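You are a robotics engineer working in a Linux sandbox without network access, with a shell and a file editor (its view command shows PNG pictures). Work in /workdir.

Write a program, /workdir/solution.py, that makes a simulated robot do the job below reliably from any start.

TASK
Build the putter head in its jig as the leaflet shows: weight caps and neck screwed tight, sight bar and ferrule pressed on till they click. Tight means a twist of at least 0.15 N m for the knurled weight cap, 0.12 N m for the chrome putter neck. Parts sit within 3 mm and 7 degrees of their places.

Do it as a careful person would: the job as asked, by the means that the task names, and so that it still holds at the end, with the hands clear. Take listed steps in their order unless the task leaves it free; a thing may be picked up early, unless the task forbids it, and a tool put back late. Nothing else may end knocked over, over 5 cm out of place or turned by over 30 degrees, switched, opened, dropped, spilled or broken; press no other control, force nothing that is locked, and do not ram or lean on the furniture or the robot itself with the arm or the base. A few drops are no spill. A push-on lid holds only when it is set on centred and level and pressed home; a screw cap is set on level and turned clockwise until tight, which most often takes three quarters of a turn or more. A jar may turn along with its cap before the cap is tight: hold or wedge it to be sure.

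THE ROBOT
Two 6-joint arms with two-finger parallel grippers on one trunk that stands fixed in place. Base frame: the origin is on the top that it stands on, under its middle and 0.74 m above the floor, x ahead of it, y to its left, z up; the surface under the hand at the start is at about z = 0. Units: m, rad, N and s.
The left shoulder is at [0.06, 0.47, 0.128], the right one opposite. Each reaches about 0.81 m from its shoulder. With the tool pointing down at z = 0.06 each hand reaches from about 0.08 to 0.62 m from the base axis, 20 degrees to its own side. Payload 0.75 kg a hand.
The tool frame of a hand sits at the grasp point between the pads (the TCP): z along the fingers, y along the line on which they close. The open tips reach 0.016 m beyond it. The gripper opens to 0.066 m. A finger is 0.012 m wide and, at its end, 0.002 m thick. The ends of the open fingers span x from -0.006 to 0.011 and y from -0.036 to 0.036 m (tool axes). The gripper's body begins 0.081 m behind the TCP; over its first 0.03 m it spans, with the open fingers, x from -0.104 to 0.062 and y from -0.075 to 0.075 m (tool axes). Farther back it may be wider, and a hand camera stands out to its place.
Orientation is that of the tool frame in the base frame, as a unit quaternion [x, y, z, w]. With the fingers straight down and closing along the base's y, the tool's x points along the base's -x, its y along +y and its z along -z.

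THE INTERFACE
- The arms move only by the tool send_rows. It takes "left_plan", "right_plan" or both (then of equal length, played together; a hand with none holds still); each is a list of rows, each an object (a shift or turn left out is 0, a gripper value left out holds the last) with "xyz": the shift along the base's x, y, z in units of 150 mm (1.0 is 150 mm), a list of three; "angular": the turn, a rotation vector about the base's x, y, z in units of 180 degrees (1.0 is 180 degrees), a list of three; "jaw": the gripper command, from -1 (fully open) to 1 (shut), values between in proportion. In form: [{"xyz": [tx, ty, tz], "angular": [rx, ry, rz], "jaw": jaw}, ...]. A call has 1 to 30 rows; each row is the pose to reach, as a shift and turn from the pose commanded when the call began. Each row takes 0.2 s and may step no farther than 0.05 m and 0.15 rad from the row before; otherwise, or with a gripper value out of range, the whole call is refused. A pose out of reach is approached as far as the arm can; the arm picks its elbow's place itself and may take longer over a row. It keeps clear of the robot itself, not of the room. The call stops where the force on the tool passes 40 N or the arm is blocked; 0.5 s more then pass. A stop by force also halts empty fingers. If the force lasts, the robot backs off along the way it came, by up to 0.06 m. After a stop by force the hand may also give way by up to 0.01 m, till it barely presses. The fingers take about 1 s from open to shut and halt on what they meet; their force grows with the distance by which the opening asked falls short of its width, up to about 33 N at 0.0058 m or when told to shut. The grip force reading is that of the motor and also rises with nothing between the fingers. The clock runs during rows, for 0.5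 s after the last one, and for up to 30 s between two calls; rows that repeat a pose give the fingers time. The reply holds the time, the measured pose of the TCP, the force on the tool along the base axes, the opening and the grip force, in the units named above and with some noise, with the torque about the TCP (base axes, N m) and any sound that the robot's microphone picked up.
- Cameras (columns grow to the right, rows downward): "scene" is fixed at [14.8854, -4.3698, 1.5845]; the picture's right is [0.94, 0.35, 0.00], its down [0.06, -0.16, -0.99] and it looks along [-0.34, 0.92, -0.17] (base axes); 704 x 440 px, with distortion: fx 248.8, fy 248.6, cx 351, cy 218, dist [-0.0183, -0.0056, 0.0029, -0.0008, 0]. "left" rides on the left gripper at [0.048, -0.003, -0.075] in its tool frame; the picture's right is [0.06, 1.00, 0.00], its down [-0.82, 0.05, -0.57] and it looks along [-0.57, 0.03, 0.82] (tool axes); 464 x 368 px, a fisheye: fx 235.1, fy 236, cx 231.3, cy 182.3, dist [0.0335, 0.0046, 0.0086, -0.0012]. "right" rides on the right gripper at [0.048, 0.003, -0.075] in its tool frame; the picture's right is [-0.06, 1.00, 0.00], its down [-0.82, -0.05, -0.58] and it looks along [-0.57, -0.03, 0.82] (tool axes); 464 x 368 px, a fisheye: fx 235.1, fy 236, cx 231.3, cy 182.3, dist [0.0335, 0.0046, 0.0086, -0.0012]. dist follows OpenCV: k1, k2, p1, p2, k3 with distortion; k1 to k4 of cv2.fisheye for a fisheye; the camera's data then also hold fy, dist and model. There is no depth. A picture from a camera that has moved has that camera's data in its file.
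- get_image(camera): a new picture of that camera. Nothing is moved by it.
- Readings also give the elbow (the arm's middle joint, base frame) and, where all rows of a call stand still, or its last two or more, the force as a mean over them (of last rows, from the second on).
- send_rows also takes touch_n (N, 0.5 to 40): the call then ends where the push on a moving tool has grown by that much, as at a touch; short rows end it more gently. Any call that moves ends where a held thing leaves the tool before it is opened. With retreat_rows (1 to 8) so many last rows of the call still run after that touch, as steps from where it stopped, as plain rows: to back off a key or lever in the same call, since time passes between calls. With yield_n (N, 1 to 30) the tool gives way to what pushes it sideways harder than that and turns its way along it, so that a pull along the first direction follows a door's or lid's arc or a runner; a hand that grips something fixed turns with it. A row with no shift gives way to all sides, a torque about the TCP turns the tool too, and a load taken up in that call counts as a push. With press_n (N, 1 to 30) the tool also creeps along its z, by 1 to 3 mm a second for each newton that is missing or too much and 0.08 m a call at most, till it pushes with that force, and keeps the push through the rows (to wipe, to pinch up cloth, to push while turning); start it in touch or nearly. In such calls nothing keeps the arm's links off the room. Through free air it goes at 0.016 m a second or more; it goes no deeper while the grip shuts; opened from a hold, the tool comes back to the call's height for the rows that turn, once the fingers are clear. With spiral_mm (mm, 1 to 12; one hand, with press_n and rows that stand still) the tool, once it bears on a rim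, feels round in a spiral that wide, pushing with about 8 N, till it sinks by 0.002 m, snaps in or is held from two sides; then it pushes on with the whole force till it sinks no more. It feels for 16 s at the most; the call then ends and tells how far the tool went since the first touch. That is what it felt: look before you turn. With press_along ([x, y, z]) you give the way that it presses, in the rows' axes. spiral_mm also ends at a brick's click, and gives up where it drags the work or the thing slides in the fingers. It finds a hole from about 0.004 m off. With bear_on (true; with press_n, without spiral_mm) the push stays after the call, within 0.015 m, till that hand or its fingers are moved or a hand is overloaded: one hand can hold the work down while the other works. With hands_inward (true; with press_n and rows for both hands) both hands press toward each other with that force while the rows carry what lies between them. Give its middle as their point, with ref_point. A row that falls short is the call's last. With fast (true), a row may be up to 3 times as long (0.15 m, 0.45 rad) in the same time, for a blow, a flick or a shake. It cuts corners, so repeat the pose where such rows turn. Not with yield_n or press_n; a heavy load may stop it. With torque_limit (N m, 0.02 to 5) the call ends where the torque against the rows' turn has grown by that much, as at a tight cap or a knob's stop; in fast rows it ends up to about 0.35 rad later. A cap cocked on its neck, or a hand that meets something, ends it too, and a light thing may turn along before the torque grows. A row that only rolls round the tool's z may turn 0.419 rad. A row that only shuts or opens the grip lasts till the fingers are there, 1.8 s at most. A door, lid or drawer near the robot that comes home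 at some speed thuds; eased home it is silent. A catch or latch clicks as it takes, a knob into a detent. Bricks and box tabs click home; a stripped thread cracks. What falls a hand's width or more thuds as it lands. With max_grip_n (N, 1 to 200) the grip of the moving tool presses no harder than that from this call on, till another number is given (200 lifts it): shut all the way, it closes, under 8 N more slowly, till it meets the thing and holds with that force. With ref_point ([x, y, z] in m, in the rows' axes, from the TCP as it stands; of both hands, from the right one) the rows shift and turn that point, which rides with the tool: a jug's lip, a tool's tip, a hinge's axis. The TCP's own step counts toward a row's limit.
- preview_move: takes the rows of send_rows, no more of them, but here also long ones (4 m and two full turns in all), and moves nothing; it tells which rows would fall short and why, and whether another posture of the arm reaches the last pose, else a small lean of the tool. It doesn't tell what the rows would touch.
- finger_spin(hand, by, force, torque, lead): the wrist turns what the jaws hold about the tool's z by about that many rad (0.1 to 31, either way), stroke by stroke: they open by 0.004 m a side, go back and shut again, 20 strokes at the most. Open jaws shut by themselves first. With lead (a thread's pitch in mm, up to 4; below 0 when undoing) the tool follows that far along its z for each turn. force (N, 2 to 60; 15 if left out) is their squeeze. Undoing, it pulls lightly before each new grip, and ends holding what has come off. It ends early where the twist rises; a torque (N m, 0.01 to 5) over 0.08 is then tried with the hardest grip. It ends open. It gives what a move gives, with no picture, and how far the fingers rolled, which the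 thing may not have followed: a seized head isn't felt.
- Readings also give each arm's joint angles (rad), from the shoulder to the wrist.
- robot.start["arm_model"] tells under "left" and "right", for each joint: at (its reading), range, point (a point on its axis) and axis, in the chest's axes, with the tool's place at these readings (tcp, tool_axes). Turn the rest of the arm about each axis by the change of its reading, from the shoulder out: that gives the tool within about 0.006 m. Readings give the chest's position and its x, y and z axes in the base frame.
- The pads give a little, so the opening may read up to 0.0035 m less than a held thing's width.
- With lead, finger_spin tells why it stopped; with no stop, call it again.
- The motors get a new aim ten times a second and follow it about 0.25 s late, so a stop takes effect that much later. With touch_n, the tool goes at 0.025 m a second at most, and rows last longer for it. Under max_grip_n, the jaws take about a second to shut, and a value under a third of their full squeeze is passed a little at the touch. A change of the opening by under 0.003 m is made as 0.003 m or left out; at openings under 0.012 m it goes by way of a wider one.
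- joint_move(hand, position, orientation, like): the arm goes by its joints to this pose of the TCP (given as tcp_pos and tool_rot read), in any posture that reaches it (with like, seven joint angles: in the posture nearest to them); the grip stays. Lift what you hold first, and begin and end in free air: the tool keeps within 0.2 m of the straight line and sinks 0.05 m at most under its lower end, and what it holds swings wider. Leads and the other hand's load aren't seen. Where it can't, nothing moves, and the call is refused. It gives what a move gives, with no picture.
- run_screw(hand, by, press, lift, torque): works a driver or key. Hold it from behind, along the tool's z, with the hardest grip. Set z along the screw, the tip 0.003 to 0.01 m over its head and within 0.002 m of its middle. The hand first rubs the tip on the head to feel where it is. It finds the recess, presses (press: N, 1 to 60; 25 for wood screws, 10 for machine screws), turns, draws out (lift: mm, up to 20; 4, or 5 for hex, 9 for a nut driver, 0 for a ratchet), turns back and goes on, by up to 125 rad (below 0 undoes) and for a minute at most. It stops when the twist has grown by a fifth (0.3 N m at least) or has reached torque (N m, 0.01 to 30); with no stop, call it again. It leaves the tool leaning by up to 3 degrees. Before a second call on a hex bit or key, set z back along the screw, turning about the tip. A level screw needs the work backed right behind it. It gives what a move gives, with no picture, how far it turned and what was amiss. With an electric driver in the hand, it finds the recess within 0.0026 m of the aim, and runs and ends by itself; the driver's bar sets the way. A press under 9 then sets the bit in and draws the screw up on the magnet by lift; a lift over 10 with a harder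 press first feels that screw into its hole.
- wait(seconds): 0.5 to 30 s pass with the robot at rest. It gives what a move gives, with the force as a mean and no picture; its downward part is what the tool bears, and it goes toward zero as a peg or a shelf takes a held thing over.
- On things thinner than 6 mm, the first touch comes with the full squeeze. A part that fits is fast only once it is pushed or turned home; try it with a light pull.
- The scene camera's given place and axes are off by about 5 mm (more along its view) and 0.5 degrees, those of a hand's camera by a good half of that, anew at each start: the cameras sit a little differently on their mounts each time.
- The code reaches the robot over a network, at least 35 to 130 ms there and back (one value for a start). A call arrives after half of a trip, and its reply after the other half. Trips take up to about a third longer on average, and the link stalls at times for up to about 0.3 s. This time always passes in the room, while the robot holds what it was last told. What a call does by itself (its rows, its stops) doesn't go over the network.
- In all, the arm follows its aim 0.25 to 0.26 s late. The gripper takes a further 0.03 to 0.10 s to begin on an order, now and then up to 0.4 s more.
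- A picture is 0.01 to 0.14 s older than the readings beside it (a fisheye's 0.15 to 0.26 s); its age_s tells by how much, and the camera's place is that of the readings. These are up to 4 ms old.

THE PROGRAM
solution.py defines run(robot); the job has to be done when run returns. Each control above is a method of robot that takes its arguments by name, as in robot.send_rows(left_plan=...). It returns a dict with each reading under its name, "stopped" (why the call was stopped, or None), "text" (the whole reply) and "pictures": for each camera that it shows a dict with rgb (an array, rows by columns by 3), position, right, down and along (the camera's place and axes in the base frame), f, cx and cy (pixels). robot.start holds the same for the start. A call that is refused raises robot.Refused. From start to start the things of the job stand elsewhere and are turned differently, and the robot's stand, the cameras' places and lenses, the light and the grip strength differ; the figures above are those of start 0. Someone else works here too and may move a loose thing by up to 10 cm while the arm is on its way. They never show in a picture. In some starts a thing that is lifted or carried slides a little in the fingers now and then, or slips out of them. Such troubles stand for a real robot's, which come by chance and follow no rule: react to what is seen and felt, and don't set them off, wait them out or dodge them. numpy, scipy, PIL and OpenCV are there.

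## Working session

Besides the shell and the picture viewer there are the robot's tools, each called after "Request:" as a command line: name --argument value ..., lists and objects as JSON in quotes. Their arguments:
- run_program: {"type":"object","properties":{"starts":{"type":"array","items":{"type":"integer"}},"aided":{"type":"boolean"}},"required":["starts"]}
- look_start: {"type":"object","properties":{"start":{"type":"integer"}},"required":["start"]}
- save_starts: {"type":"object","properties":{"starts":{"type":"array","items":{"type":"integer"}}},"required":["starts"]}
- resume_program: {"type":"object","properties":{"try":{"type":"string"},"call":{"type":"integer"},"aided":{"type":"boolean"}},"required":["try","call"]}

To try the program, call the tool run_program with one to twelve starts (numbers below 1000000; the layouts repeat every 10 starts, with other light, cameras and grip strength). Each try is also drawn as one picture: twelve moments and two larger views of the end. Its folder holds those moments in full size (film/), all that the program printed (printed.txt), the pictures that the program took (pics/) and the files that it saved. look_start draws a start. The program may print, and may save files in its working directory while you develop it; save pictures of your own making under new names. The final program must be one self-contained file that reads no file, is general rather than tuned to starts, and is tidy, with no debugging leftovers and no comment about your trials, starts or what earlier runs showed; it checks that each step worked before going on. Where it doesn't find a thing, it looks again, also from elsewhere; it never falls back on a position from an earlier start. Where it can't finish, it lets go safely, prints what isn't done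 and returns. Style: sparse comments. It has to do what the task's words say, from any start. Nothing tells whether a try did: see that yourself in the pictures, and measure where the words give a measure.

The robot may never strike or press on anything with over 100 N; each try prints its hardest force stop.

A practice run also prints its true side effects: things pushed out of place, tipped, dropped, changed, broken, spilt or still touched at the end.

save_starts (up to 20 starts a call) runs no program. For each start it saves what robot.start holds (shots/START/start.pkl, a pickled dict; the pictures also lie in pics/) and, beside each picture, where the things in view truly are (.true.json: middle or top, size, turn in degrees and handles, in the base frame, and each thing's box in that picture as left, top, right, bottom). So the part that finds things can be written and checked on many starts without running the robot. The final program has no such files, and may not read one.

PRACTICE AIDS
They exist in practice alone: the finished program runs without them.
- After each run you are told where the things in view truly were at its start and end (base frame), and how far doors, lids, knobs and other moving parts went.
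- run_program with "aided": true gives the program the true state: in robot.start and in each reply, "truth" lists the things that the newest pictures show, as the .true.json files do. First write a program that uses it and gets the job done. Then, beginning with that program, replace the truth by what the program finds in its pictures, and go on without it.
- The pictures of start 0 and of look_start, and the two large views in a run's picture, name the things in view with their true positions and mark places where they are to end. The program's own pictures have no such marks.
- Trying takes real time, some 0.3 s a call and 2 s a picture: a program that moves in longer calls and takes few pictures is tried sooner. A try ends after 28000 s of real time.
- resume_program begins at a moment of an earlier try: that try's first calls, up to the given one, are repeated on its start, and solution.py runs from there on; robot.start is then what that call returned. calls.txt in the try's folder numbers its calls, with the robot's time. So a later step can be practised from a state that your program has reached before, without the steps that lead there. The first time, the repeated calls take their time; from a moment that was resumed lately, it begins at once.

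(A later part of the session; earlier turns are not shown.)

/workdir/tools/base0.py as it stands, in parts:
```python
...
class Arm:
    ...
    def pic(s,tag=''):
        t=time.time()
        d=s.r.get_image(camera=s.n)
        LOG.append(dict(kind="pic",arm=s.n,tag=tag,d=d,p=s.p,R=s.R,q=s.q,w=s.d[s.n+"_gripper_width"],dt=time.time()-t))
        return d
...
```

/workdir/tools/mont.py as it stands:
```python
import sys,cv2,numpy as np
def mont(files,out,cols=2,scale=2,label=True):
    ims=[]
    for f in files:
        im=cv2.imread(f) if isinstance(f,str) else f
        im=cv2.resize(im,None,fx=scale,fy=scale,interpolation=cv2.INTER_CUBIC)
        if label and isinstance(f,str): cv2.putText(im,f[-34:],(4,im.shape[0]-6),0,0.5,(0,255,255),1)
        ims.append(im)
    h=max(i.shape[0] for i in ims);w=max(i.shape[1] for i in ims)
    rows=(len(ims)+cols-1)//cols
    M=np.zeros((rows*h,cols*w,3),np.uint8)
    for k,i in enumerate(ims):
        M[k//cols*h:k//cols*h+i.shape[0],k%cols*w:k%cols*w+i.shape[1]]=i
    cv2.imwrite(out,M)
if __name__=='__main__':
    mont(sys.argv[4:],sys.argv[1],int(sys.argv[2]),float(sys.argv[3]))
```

View /workdir/view/a.png

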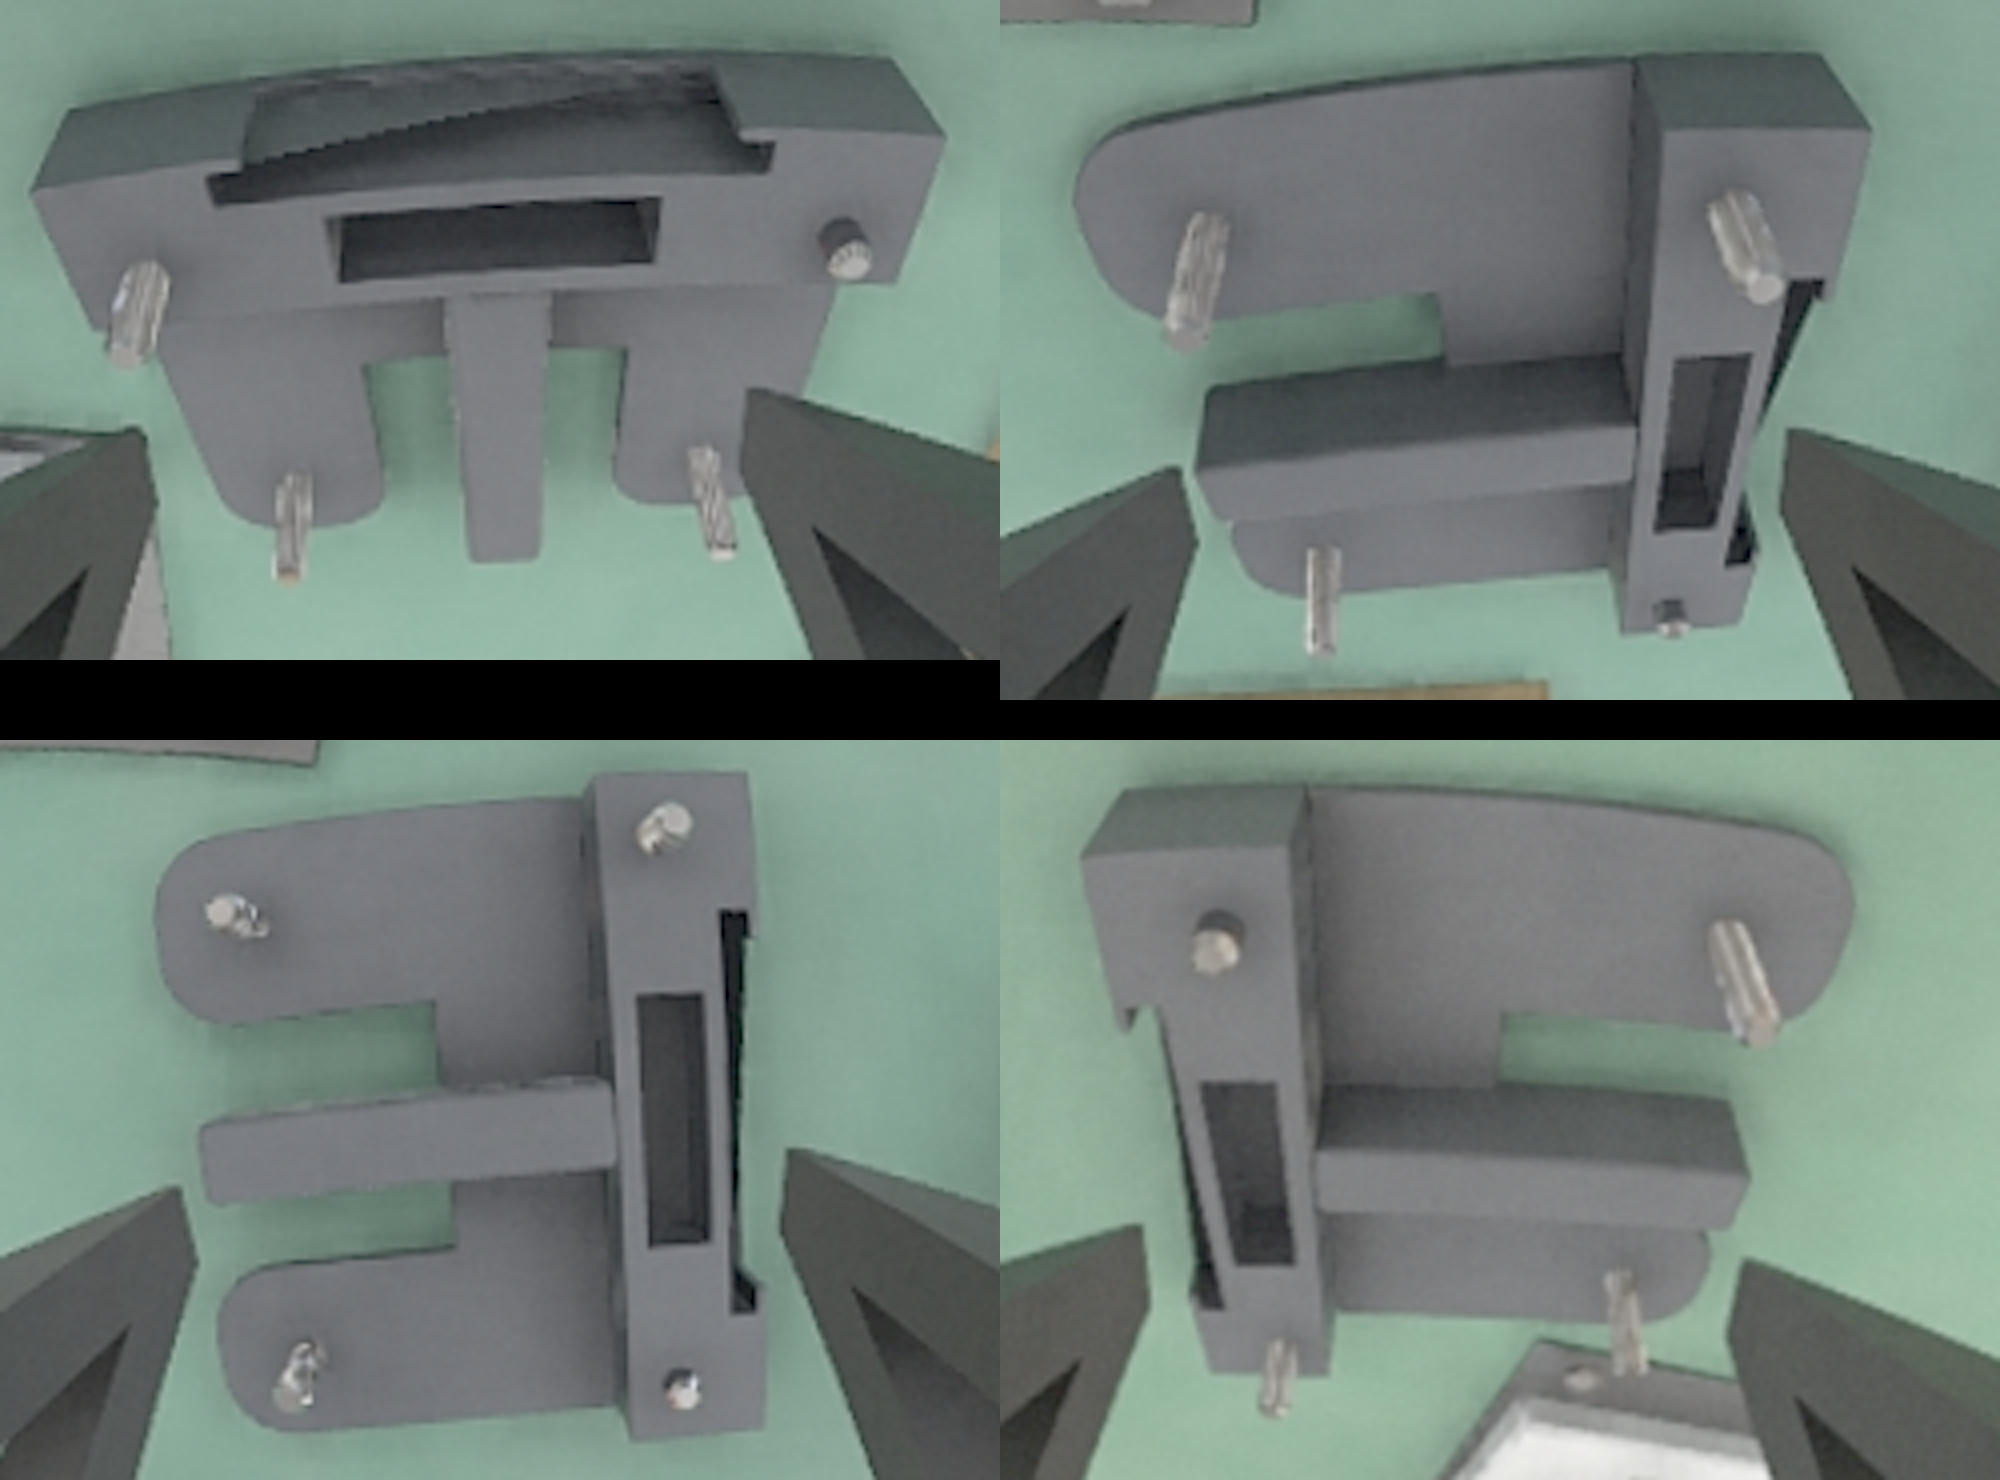

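View /workdir/view/b.png

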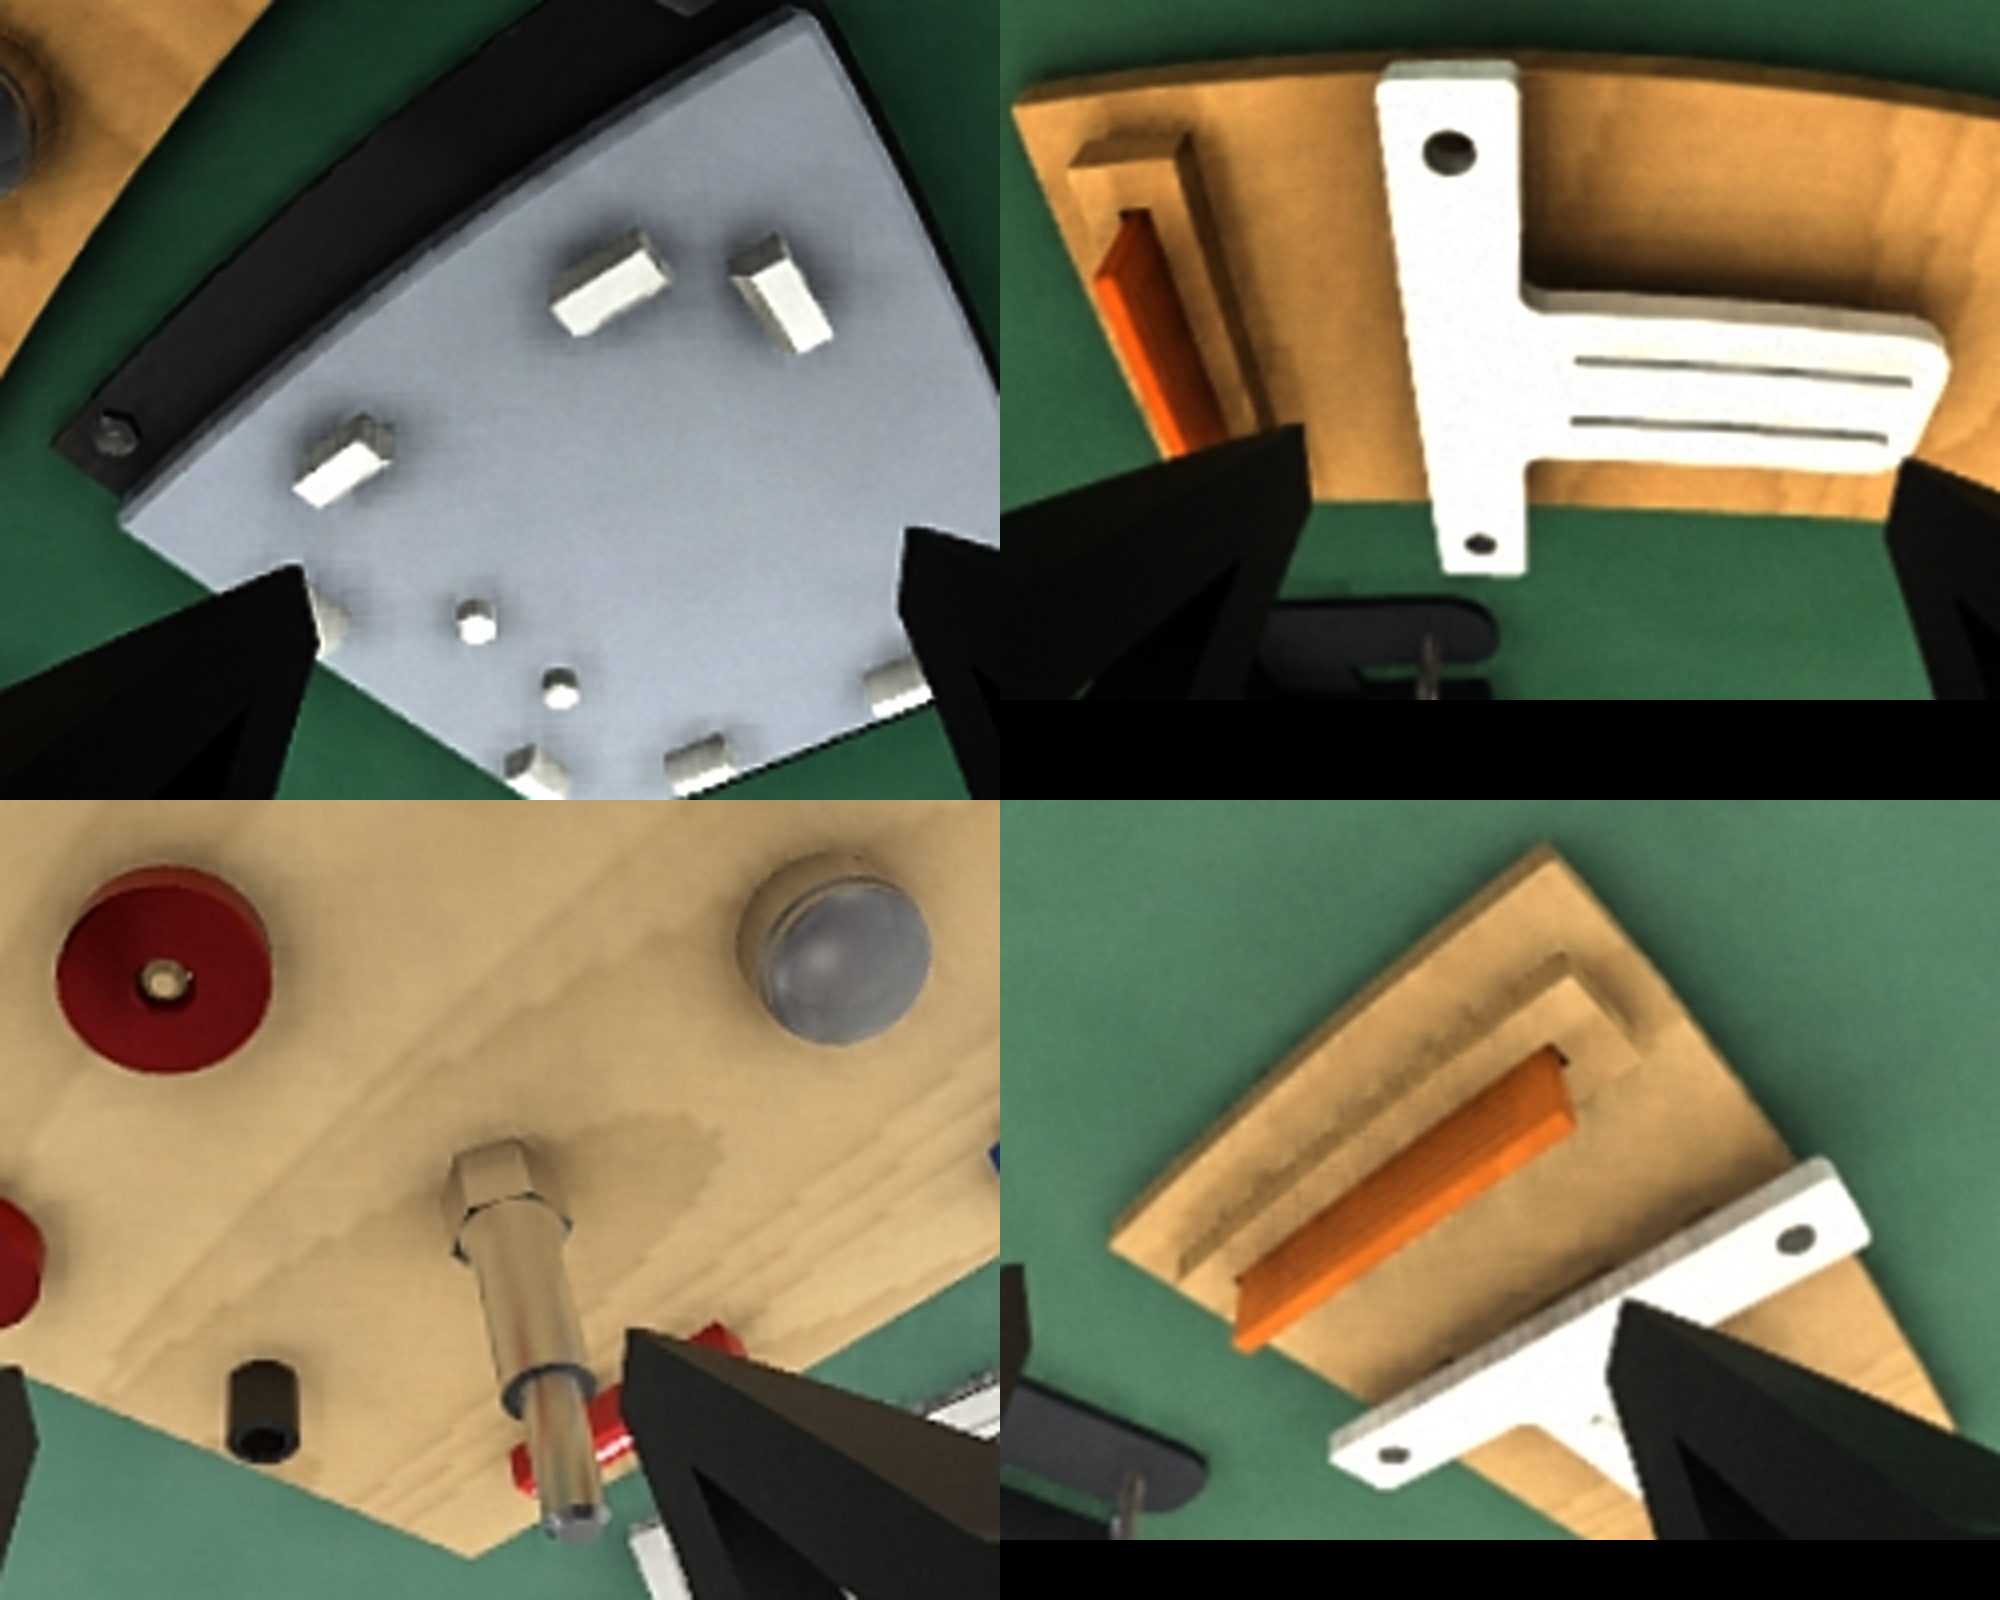

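```bash
cd /workdir; mkdir -p src; cat > src/a_geom.py <<'E'
"""Builds the putter head in its jig, guided by fitting part models to the cameras' pictures."""
import cv2
import numpy as np
from scipy.ndimage import gaussian_filter1d
from scipy.spatial.transform import Rotation

MM = 1e-3
DEG = np.pi / 180
UP = np.array([0.0, 0.0, 1.0])


# ---------------------------------------------------------------- poses

def rot(vec):
    return Rotation.from_rotvec(vec).as_matrix()


def rotvec(R):
    return Rotation.from_matrix(R).as_rotvec()


def pose(p=(0, 0, 0), R=None):
    T = np.eye(4)
    T[:3, 3] = p
    if R is not None:
        T[:3, :3] = R
    return T


def flat(x, y, z=0.0, yaw=0.0):
    return pose((x, y, z), rot(UP * yaw))


def at_mm(x, y, z=0.0, yaw=0.0):
    return flat(x * MM, y * MM, z * MM, yaw * DEG)


def inv(T):
    return pose(-T[:3, :3].T @ T[:3, 3], T[:3, :3].T)


def apply(T, P):
    return np.asarray(P) @ T[:3, :3].T + T[:3, 3]


def nudged(T, d):
    """T shifted by d[:3] and turned about its own origin by d[3:], in the parent's axes."""
    return pose(T[:3, 3] + d[:3], rot(d[3:]) @ T[:3, :3])


def gap(A, B):
    """The nudge that takes B to A."""
    return np.r_[A[:3, 3] - B[:3, 3], rotvec(A[:3, :3] @ B[:3, :3].T)]


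def raised(T, dz):
    return pose(T[:3, 3] + UP * dz, T[:3, :3])


def yaw_of(T):
    return np.arctan2(T[1, 0] - T[0, 1], T[0, 0] + T[1, 1])


def tilt_of(T):
    return np.arccos(np.clip(T[2, 2], -1, 1))


def wrap(a):
    return (a + np.pi) % (2 * np.pi) - np.pi


def norm(v):
    return np.linalg.norm(v, axis=-1)


def unit(v):
    return v / (norm(v)[..., None] + 1e-12)


# ---------------------------------------------------------------- solids (sizes in mm)

class Prism:
    """A convex solid between two polygons with matching corners."""

    def __init__(self, low, high, colour):
        low, high = np.array(low, float) * MM, np.array(high, float) * MM
        self.colour = colour
        corners = np.vstack([low, high])
        self.centre = (corners.min(0) + corners.max(0)) / 2
        self.radius = norm(corners - self.centre).max()
        nxt = np.roll(np.arange(len(low)), -1)
        normals = np.vstack([np.cross(low[nxt] - low + high[nxt] - high, high - low)]
                            + [np.cross(p, p[nxt]).sum(0) for p in (low, high)])
        on_face = np.vstack([low, low[0], high[0]])
        normals = unit(normals * np.sign((normals * (on_face - corners.mean(0))).sum(1))[:, None])
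        self.normals, self.offsets = normals, (normals * on_face).sum(1)
        self.starts, self.ends = np.vstack([low, high, low]), np.vstack([low[nxt], high[nxt], high])

    def edges(self, eye):
        return self.starts, self.ends

    def hit(self, eye, rays):
        rate = rays @ self.normals.T
        rate[np.abs(rate) < 1e-9] = 1e-9
        t = (self.offsets - self.normals @ eye) / rate
        enter = np.where(rate < 0, t, -np.inf)
        face = enter.argmax(1)
        near = enter[np.arange(len(t)), face]
        far = np.where(rate > 0, t, np.inf).min(1)
        return np.where((near < far) & (near > 0), near, np.inf), self.normals[face]


class Cylinder:
    def __init__(self, x, y, r, z0, z1, colour):
        self.colour = colour
        self.centre = np.array([x, y, (z0 + z1) / 2]) * MM
        self.r, self.half = r * MM, (z1 - z0) / 2 * MM
        self.radius = np.hypot(self.r, self.half)

    def edges(self, eye):
        a = np.linspace(0, 2 * np.pi, 49)
        e = eye - self.centre
        side = np.arccos(min(1.0, self.r / max(np.hypot(e[0], e[1]), 1e-9)))
        a = np.r_[a, np.arctan2(e[1], e[0]) + np.array([side, -side])]
        rim = self.centre + self.r * np.c_[np.cos(a), np.sin(a), 0 * a]
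        low, high = rim - UP * self.half, rim + UP * self.half
        return np.vstack([low[:48], high[:48], low[49:]]), np.vstack([low[1:49], high[1:49], high[49:]])

    def hit(self, eye, rays):
        e = eye - self.centre
        a = (rays[:, :2] ** 2).sum(1) + 1e-12
        b = rays[:, :2] @ e[:2]
        disc = b * b - a * (e[:2] @ e[:2] - self.r ** 2)
        root = np.sqrt(np.maximum(disc, 0))
        dz = np.where(np.abs(rays[:, 2]) < 1e-9, 1e-9, rays[:, 2])
        cap_in, cap_out = (-np.sign(dz) * self.half - e[2]) / dz, (np.sign(dz) * self.half - e[2]) / dz
        wall_in = (-b - root) / a
        near, far = np.maximum(wall_in, cap_in), np.minimum((root - b) / a, cap_out)
        normal = (e + rays * near[:, None]) * [1 / self.r, 1 / self.r, 0]
        normal[cap_in > wall_in] = -np.sign(dz[cap_in > wall_in, None]) * UP
        return np.where((disc > 0) & (near < far) & (near > 0), near, np.inf), normal


def slab(outline, z0, z1, colour, top=None):
    top = outline if top is None else top
    return Prism([(x, y, z0) for x, y in outline], [(x, y, z1) for x, y in top], colour)


def rect(x0, x1, y0, y1):
    return [(x0, y0), (x1, y0), (x1, y1), (x0, y1)]


def box(x0, x1, y0, y1, z0, z1, colour):
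    return slab(rect(x0, x1, y0, y1), z0, z1, colour)


def tongue(x0, x1, y0, y1, r0, r1):
    """A rectangle whose two corners at y1 are rounded."""
    a = np.linspace(0, np.pi / 2, 6)
    return ([(x0, y0), (x1, y0)] + [(x1 - r1 + r1 * np.cos(t), y1 - r1 + r1 * np.sin(t)) for t in a]
            + [(x0 + r0 - r0 * np.sin(t), y1 - r0 + r0 * np.cos(t)) for t in a])


def mirrored(outline, sign):
    return [(sign * x, y) for x, y in outline]


class Body:
    """Solids with a pose: in the world, or in the frame of its parent."""

    def __init__(self, name, solids, T=None, parent=None):
        self.name, self.solids, self.parent = name, solids, parent
        self.T = np.eye(4) if T is None else T

    def world(self):
        return self.T if self.parent is None else self.parent.world() @ self.T

    def place(self, T):
        self.T = T if self.parent is None else inv(self.parent.world()) @ T

    def attach(self, parent):
        T = self.world()
        self.parent = parent
        self.place(T)

    def rides_on(self, other):
        return self is other or (self.parent is not None and self.parent.rides_on(other))


def cast(bodies, eye, rays):
    """Range, colour, upward part of the normal and body index of what each ray meets first."""
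    n = len(rays)
    depth = np.where(rays[:, 2] < -1e-3, -eye[2] / np.minimum(rays[:, 2], -1e-3), 9.0)
    colour, facing, owner = np.tile(np.array(TABLE, float), (n, 1)), np.ones(n), np.full(n, -1)
    for k, body in enumerate(bodies):
        if not body.solids:
            continue
        T = body.world()
        e, d = apply(inv(T), eye), rays @ T[:3, :3]
        to = np.array([s.centre for s in body.solids]) - e
        reach = (to ** 2).sum(1) - np.array([s.radius for s in body.solids]) ** 2
        close = (to @ d.T) > np.where(reach > 0, np.sqrt(np.abs(reach)), -9)[:, None]
        for solid, row in zip(body.solids, close):
            idx = np.flatnonzero(row)
            if len(idx):
                t, normal = solid.hit(e, d[idx])
                won = t < depth[idx]
                idx = idx[won]
                depth[idx], colour[idx], owner[idx] = t[won], solid.colour, k
                facing[idx] = normal[won] @ T[2, :3]
    return depth, colour, facing, owner
E
cat > src/c_see.py <<'E'


# ---------------------------------------------------------------- pictures

class View:
    """A picture, with its camera as a body."""

    def __init__(self, pic, camera):
        self.camera = camera
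        self.rgb = pic["rgb"].astype(np.float32)
        self.size = np.array(self.rgb.shape[1::-1])
        self.f = np.array([pic["f"], pic.get("fy", pic["f"])])
        self.c = np.array([pic["cx"], pic["cy"]])
        self.dist = np.array(pic.get("dist", np.zeros(5)), float)
        self.fisheye = pic.get("model") == "fisheye"
        r, g, b = self.rgb[::3, ::3].reshape(-1, 3).T
        green = (g > 1.15 * r) & (g > 1.05 * b) & (g > 50)
        self.gain = np.ones(3)
        if green.sum() > 200:
            seen = np.array([np.median(c[green]) for c in (r, g, b)]) / TABLE
            self.gain = seen[1] * (seen / seen[1]) ** 0.5

    def bent(self, angle):
        k, a2 = self.dist, angle * angle
        return angle * (1 + a2 * (k[0] + a2 * (k[1] + a2 * (k[2] + a2 * k[3]))))

    def distorted(self, xy):
        k1, k2, p1, p2, k3 = self.dist
        x, y = xy[..., 0], xy[..., 1]
        r2 = np.minimum(x * x + y * y, 4.0)
        radial = 1 + r2 * (k1 + r2 * (k2 + r2 * k3))
        return np.stack([x * radial + 2 * p1 * x * y + p2 * (r2 + 2 * x * x),
                         y * radial + p1 * (r2 + 2 * y * y) + 2 * p2 * x * y], -1)

    def project(self, P):
        Q = apply(inv(self.camera.world()), P)
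        if self.fisheye:
            r = norm(Q[..., :2]) + 1e-12
            xy = Q[..., :2] * (self.bent(np.minimum(np.arctan2(r, Q[..., 2]), 1.7)) / r)[..., None]
        else:
            xy = self.distorted(Q[..., :2] / np.maximum(Q[..., 2:], 1e-3))
        return xy * self.f + self.c

    def rays(self, uv):
        xy = (uv - self.c) / self.f
        if self.fisheye:
            r = norm(xy) + 1e-12
            angle = r.copy()
            for _ in range(6):
                angle *= r / self.bent(angle)
            d = np.c_[xy * (np.sin(angle) / r)[:, None], np.cos(angle)]
        else:
            plain = xy.copy()
            for _ in range(6):
                plain += xy - self.distorted(plain)
            d = unit(np.c_[plain, np.ones(len(xy))])
        return d @ self.camera.world()[:3, :3].T

    def eye(self):
        return self.camera.world()[:3, 3]

    def inside(self, uv, margin=5):
        ok = ((uv > margin) & (uv < self.size - 1 - margin)).all(-1)
        return ok & (norm(uv - self.c) < 1.12 * self.f[0] - margin) if self.fisheye else ok

    def sample(self, uv, image=None):
        image = self.rgb if image is None else image
        return cv2.remap(image, uv.astype(np.float32), None, cv2.INTER_LINEAR, borderMode=cv2.BORDER_REPLICATE)

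    def predict(self, bodies, uv):
        _, colour, facing, owner = cast(bodies, self.eye(), self.rays(uv))
        return colour * (SIDE_SHADE + (1 - SIDE_SHADE) * np.maximum(facing, 0))[:, None], owner


SIDE_SHADE = 0.68
TAPS = np.arange(-3.75, 4, 0.5)
WINDOW = np.exp(-0.5 * (TAPS / 2.0) ** 2)
WINDOW /= WINDOW.sum()


class Edges:
    """Points on the visible edges of some bodies, each with the colours expected across it."""

    def __init__(self, view, scene, bodies, spacing=3.0, most=450):
        self.view, self.bodies = view, bodies
        eye = view.eye()
        found = [self.points(body, scene, eye, spacing, most) for body in bodies]
        self.which = np.concatenate([np.full(len(f[0]), k) for k, f in enumerate(found)])
        self.local, self.along, self.solid = (np.concatenate([f[i] for f in found]) for i in range(3))
        uv, self.normal = self.pixels()
        taps = (uv[:, None] + TAPS[:, None] * self.normal[:, None]).reshape(-1, 2)
        colours, owner = view.predict(scene, taps)
        colours, owner = colours.reshape(-1, len(TAPS), 3), owner.reshape(-1, len(TAPS))
        mid = len(TAPS) // 2
        keep = norm(colours[:, mid] - colours[:, mid - 1]) > 8
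        vague = [k for k, b in enumerate(scene) if b.name in VAGUE and b not in bodies]
        keep &= ~np.isin(owner, vague).any(1)
        self.colours = gaussian_filter1d(colours, 1.6, axis=1, mode="nearest")
        for name in ("which", "local", "along", "solid", "normal", "colours"):
            setattr(self, name, getattr(self, name)[keep])

    def points(self, body, scene, eye, spacing, most):
        T = body.world()
        lines = [s.edges(apply(inv(T), eye)) for s in body.solids]
        a, b = np.vstack([l[0] for l in lines]), np.vstack([l[1] for l in lines])
        solid = np.concatenate([np.full(len(l[0]), k) for k, l in enumerate(lines)])
        marks = np.linspace(0, 1, 5)[:, None, None]
        length = norm(np.diff(self.view.project(apply(T, a + marks * (b - a))), axis=0)).sum(0)
        ends = np.cumsum(length)
        run = np.arange(spacing / 2, ends[-1], spacing)
        line = np.searchsorted(ends, run)
        local = b[line] + (a - b)[line] * ((ends[line] - run) / length[line])[:, None]
        P = apply(T, local)
        keep = np.flatnonzero(self.view.inside(self.view.project(P)))
        to = P[keep] - eye
        keep = keep[cast(scene, eye, unit(to))[0] > norm(to) - 0.3 * MM]
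        if len(keep) > most:
            keep = keep[np.linspace(0, len(keep) - 1, most).astype(int)]
        return local[keep], unit(b - a)[line[keep]], solid[line[keep]]

    def world(self, local=None):
        local = self.local if local is None else local
        P = np.empty_like(local)
        for k, body in enumerate(self.bodies):
            P[self.which == k] = apply(body.world(), local[self.which == k])
        return P

    def pixels(self):
        uv = self.view.project(self.world())
        t = unit(self.view.project(self.world(self.local + 1e-5 * self.along)) - uv)
        return uv, np.c_[-t[:, 1], t[:, 0]]

    def match(self, reach):
        """How well each edge's colours fit the picture at each shift along its normal."""
        self.uv, _ = self.pixels()
        self.shifts = np.arange(-reach, reach + 0.25, 0.5)
        offsets = np.arange(TAPS[0] - reach, TAPS[-1] + reach + 0.25, 0.5)
        seen = self.view.sample(self.uv[:, None] + offsets[:, None] * self.normal[:, None])
        seen = np.lib.stride_tricks.sliding_window_view(seen, len(TAPS), axis=1)
        want = np.minimum(self.colours * self.view.gain, 252).transpose(0, 2, 1)
        want_mean, seen_mean = want @ WINDOW, seen @ WINDOW
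        want = want - want_mean[..., None]
        want_power = (want ** 2 @ WINDOW).sum(-1)[:, None] + 1.0
        seen_power = ((seen ** 2) @ WINDOW - seen_mean ** 2).sum(-1)
        common = np.maximum(np.einsum("nsck,nck->ns", seen, want * WINDOW), 0)
        self.shape = common ** 2 / (want_power * (seen_power + 12.0))
        self.common = common
        strength = np.log(np.maximum(common / want_power, 1e-3))
        tone = np.log(seen_mean + 25) - np.log(want_mean + 25)[:, None]
        bright = tone.mean(-1)
        hue = norm(tone - bright[..., None])
        self.score = self.shape ** 2 * np.exp(-0.5 * ((strength / 0.9) ** 2 + (bright / 0.35) ** 2 + (hue / 0.25) ** 2))
        self.weight = np.minimum(1.0, 0.25 + np.sqrt(want_power[:, 0]) / 40)

    def peaks(self, expected, spread):
        """The shift of the best match near the expected one, and its score."""
        rows = np.arange(len(self.score))
        inner = self.score[:, 1:-1]
        top = (inner >= self.score[:, :-2]) & (inner >= self.score[:, 2:])
        near = np.exp(-0.5 * ((self.shifts[1:-1] - expected[:, None]) / spread) ** 2)
        j = (inner * top * near).argmax(1) + 1
        lo, mid, hi = (self.shape[rows, j + k] for k in (-1, 0, 1))
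        fine = np.clip(0.5 * (hi - lo) / np.maximum(2 * mid - lo - hi, 1e-6), -1, 1)
        return self.shifts[j] + 0.5 * fine, self.score[rows, j] * top[rows, j - 1]

    def slopes(self, movers):
        """Pixels along each normal for a nudge of each mover, in its parent's axes."""
        P = self.world()
        uv = self.view.project(P)
        g = np.stack([((self.view.project(P + 1e-6 * e) - uv) * self.normal).sum(1) for e in np.eye(3)], 1) / 1e-6
        columns = []
        for mover in movers:
            axes = np.eye(3) if mover.parent is None else mover.parent.world()[:3, :3]
            sign = np.array([b.rides_on(mover) for b in self.bodies], float) - self.view.camera.rides_on(mover)
            lever = np.cross(P - mover.world()[:3, 3], g)
            columns.append(np.c_[g @ axes, lever @ axes] * sign[self.which, None])
        return np.hstack(columns)

    def agreement(self):
        """For each body: the share of its edges that the picture shows in their places, and their number."""
        shift, score = self.peaks(np.zeros(len(self.uv)), 1.0)
        good = np.minimum(1, score / 0.4) * np.exp(-0.5 * (shift / 0.9) ** 2)
        total = np.bincount(self.which, self.weight, len(self.bodies))
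        hits = np.bincount(self.which, self.weight * good, len(self.bodies))
        return {b: (h / (t + 1), t) for b, h, t in zip(self.bodies, hits, total)}


def sigma(xy, z, tilt, yaw):
    return np.array([xy * MM, xy * MM, z * MM, tilt * DEG, tilt * DEG, yaw * DEG]) + 1e-7


def fit(view, scene, bodies, loose, reaches=(6, 3, 2), priors=None):
    """Moves the loose bodies (body: its uncertainty) until the edges of `bodies` match the picture."""
    movers = list(loose)
    priors = {m: m.T.copy() for m in movers} | (priors or {})
    stiffness = np.diag(1 / np.concatenate([loose[m] for m in movers]) ** 2)
    for reach in reaches:
        edges = Edges(view, scene, bodies, 3.0 if reach < 4 else 4.0)
        if len(edges.local) < 5:
            return {b: (0.0, 0.0) for b in bodies}
        edges.match(reach + 1)
        J = edges.slopes(movers)
        drift = np.concatenate([gap(m.T, priors[m]) for m in movers])
        x = np.zeros(J.shape[1])
        for spread in np.geomspace(reach, max(0.6, reach / 5), 7):
            shift, score = edges.peaks(J @ x, 1.5 * spread)
            w = edges.weight * score / (1 + ((shift - J @ x) / spread) ** 2) ** 2 / max(0.7, spread) ** 2
            x = np.linalg.solve((J.T * w) @ J + stiffness, J.T @ (w * shift) - stiffness @ drift)
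        for k, m in enumerate(movers):
            m.T = nudged(m.T, x[6 * k:6 * k + 6])
    edges.match(2)
    return edges.agreement()


def slide_search(view, scene, bodies, mover, nudges, keep=1):
    """The poses of `mover`, out of the given nudges, at which the bodies' edges best meet the picture."""
    edges = Edges(view, scene, bodies, 4.0, 160)
    home = mover.T
    if len(edges.local) < 5:
        return [home]
    sides = np.minimum(edges.colours[:, [2, -3]] * view.gain, 252)
    want = np.log(sides + 25)
    step = want[:, 1] - want[:, 0]
    image = np.log(cv2.GaussianBlur(view.rgb, (0, 0), 1.2) + 25)
    axes = np.eye(3) if mover.parent is None else mover.parent.world()[:3, :3]
    sign = (np.array([b.rides_on(mover) for b in bodies], float) - view.camera.rides_on(mover))[edges.which]
    P, pivot = edges.world(), mover.world()[:3, 3]
    scores = []
    for chunk in np.array_split(nudges, len(nudges) // 400 + 1):
        turn, shift = rot(chunk[:, 3:] @ axes.T), chunk[:, :3] @ axes.T
        ahead = (P - pivot) @ turn.transpose(0, 2, 1) + pivot + shift[:, None]
        back = (P - pivot - shift[:, None]) @ turn + pivot
        uv = view.project(np.where(sign[:, None] > 0, ahead, np.where(sign[:, None] < 0, back, P)))
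        a, b = (view.sample(uv + s * edges.normal, image) for s in (-2.5, 2.5))
        contrast = np.clip(((b - a) * step).sum(-1) / ((step ** 2).sum(-1) + 0.02), 0, 1)
        wrong = (((a - want[:, 0]) ** 2 + (b - want[:, 1]) ** 2).sum(-1))
        scores.append((contrast * np.exp(-wrong / 1.0) * view.inside(uv, 2)).sum(1))
    scores = np.concatenate(scores)
    best = []
    for _ in range(keep):
        k = scores.argmax()
        best.append(nudged(home, nudges[k]))
        scores[(np.abs(nudges - nudges[k]) <= 0.16 * np.ptp(nudges, axis=0)).all(1)] = -1
    return best


def grid(x=0, y=0, z=0, rx=0, ry=0, rz=0):
    """All nudges from spans (half width, step) in mm and degrees."""
    spans = [np.arange(-s[0], s[0] + 1e-6, s[1]) if s else np.zeros(1) for s in (x, y, z, rx, ry, rz)]
    return np.stack(np.meshgrid(*spans), -1).reshape(-1, 6) * [MM, MM, MM, DEG, DEG, DEG]
E
cat > tools/dev.py <<'E'
import sys,json,pickle,glob,time,os
sys.path.insert(0,'/workdir/tools')
from mont import mont
def loadsrc(g,names):
    for n in names:
        exec(compile(open('/workdir/src/'+n).read(),n,'exec'),g)
E
python3 - <<'E'
import sys;sys.path.insert(0,'/workdir/tools')
from dev import *
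TABLE=(88,130,105)
loadsrc(globals(),['a_geom.py','c_see.py'])
L=[l for l in pickle.load(open('/workdir/runs/006_start6/log.pkl','rb')) if l['kind']=='pic']
def vw(i):
    l=L[i];p=l['d']['pictures'][l['arm']]
    return View(p,Body('cam',[],pose(p['position'],np.c_[p['right'],p['down'],p['along']])))
def bp(v,uv,z):
    r=v.rays(np.array(uv,float));e=v.eye();return e+r*((z-e[2])/r[:,2])[:,None]
v=vw(1)
pts=np.array([(671,50),(880,33),(897,232),(693,237),(716,70),(843,60),(697,101),(867,87),(706,178),(742,220),(844,211),(771,184),(810,180),(655,54),(893,37),(680,238),(663,70),(888,53),(686,222)])-[510,0]
P=bp(v,pts/1.1,np.array([14]*4+[22]*9+[5]*6)*1e-3)
c=P[:4].mean(0);d=P[0]-P[1];yaw=np.arctan2(d[1],d[0]);print(c,yaw/DEG)
print((apply(inv(flat(c[0],c[1],0,yaw)),P)*1e3).round(1))
for i in (1,7,14,24):
    im=L[i]['d']['pictures'][L[i]['arm']]['rgb'];print(vw(i).gain)
im=L[14]['d']['pictures']['right']['rgb']
for n,(x,y) in dict(wood=(740,100),red=(698,68),brass=(772,52),cap=(793,131),blue=(833,199),jig=(975,100),base=(906,100),table=(560,60),finger=(560,215)).items(): print(n,im[int(y/1.1),int((x-510)/1.1)])
E
```

```text
[ 0.28276275 -0.13122375  0.014     ] -88.16757710867324
[[ 81.1 -77.3  14. ]
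 [-77.7 -77.3  14. ]
 [-87.3  83.4  14. ]
 [ 83.9  71.1  14. ]
 [ 46.5 -53.   22. ]
 [-42.6 -52.9  22. ]
 [ 62.3 -32.9  22. ]
 [-58.7 -33.   22. ]
 [ 62.7  22.7  22. ]
 [ 40.2  56.9  22. ]
 [-36.9  57.   22. ]
 [ 16.1  31.7  22. ]
 [-12.1  31.2  22. ]
 [ 98.3 -80.4   5. ]
 [-93.3 -77.9   5. ]
 [ 99.4  75.    5. ]
 [ 92.4 -65.4   5. ]
 [-86.8 -63.8   5. ]
 [ 90.8  60.8   5. ]]
[1.0398107  1.02307692 1.03997041]
[0.98276227 0.97692308 0.98839419]
[0.96548839 0.95384615 0.96730432]
[1.06829712 1.04615385 1.03732539]
wood [205 171 123]
red [80 11 11]
brass [146 112  41]
cap [88 86 84]
blue [ 58 117 210]
jig [201 207 212]
base [76 76 76]
table [ 87 127 106]
finger [43 48 46]
```

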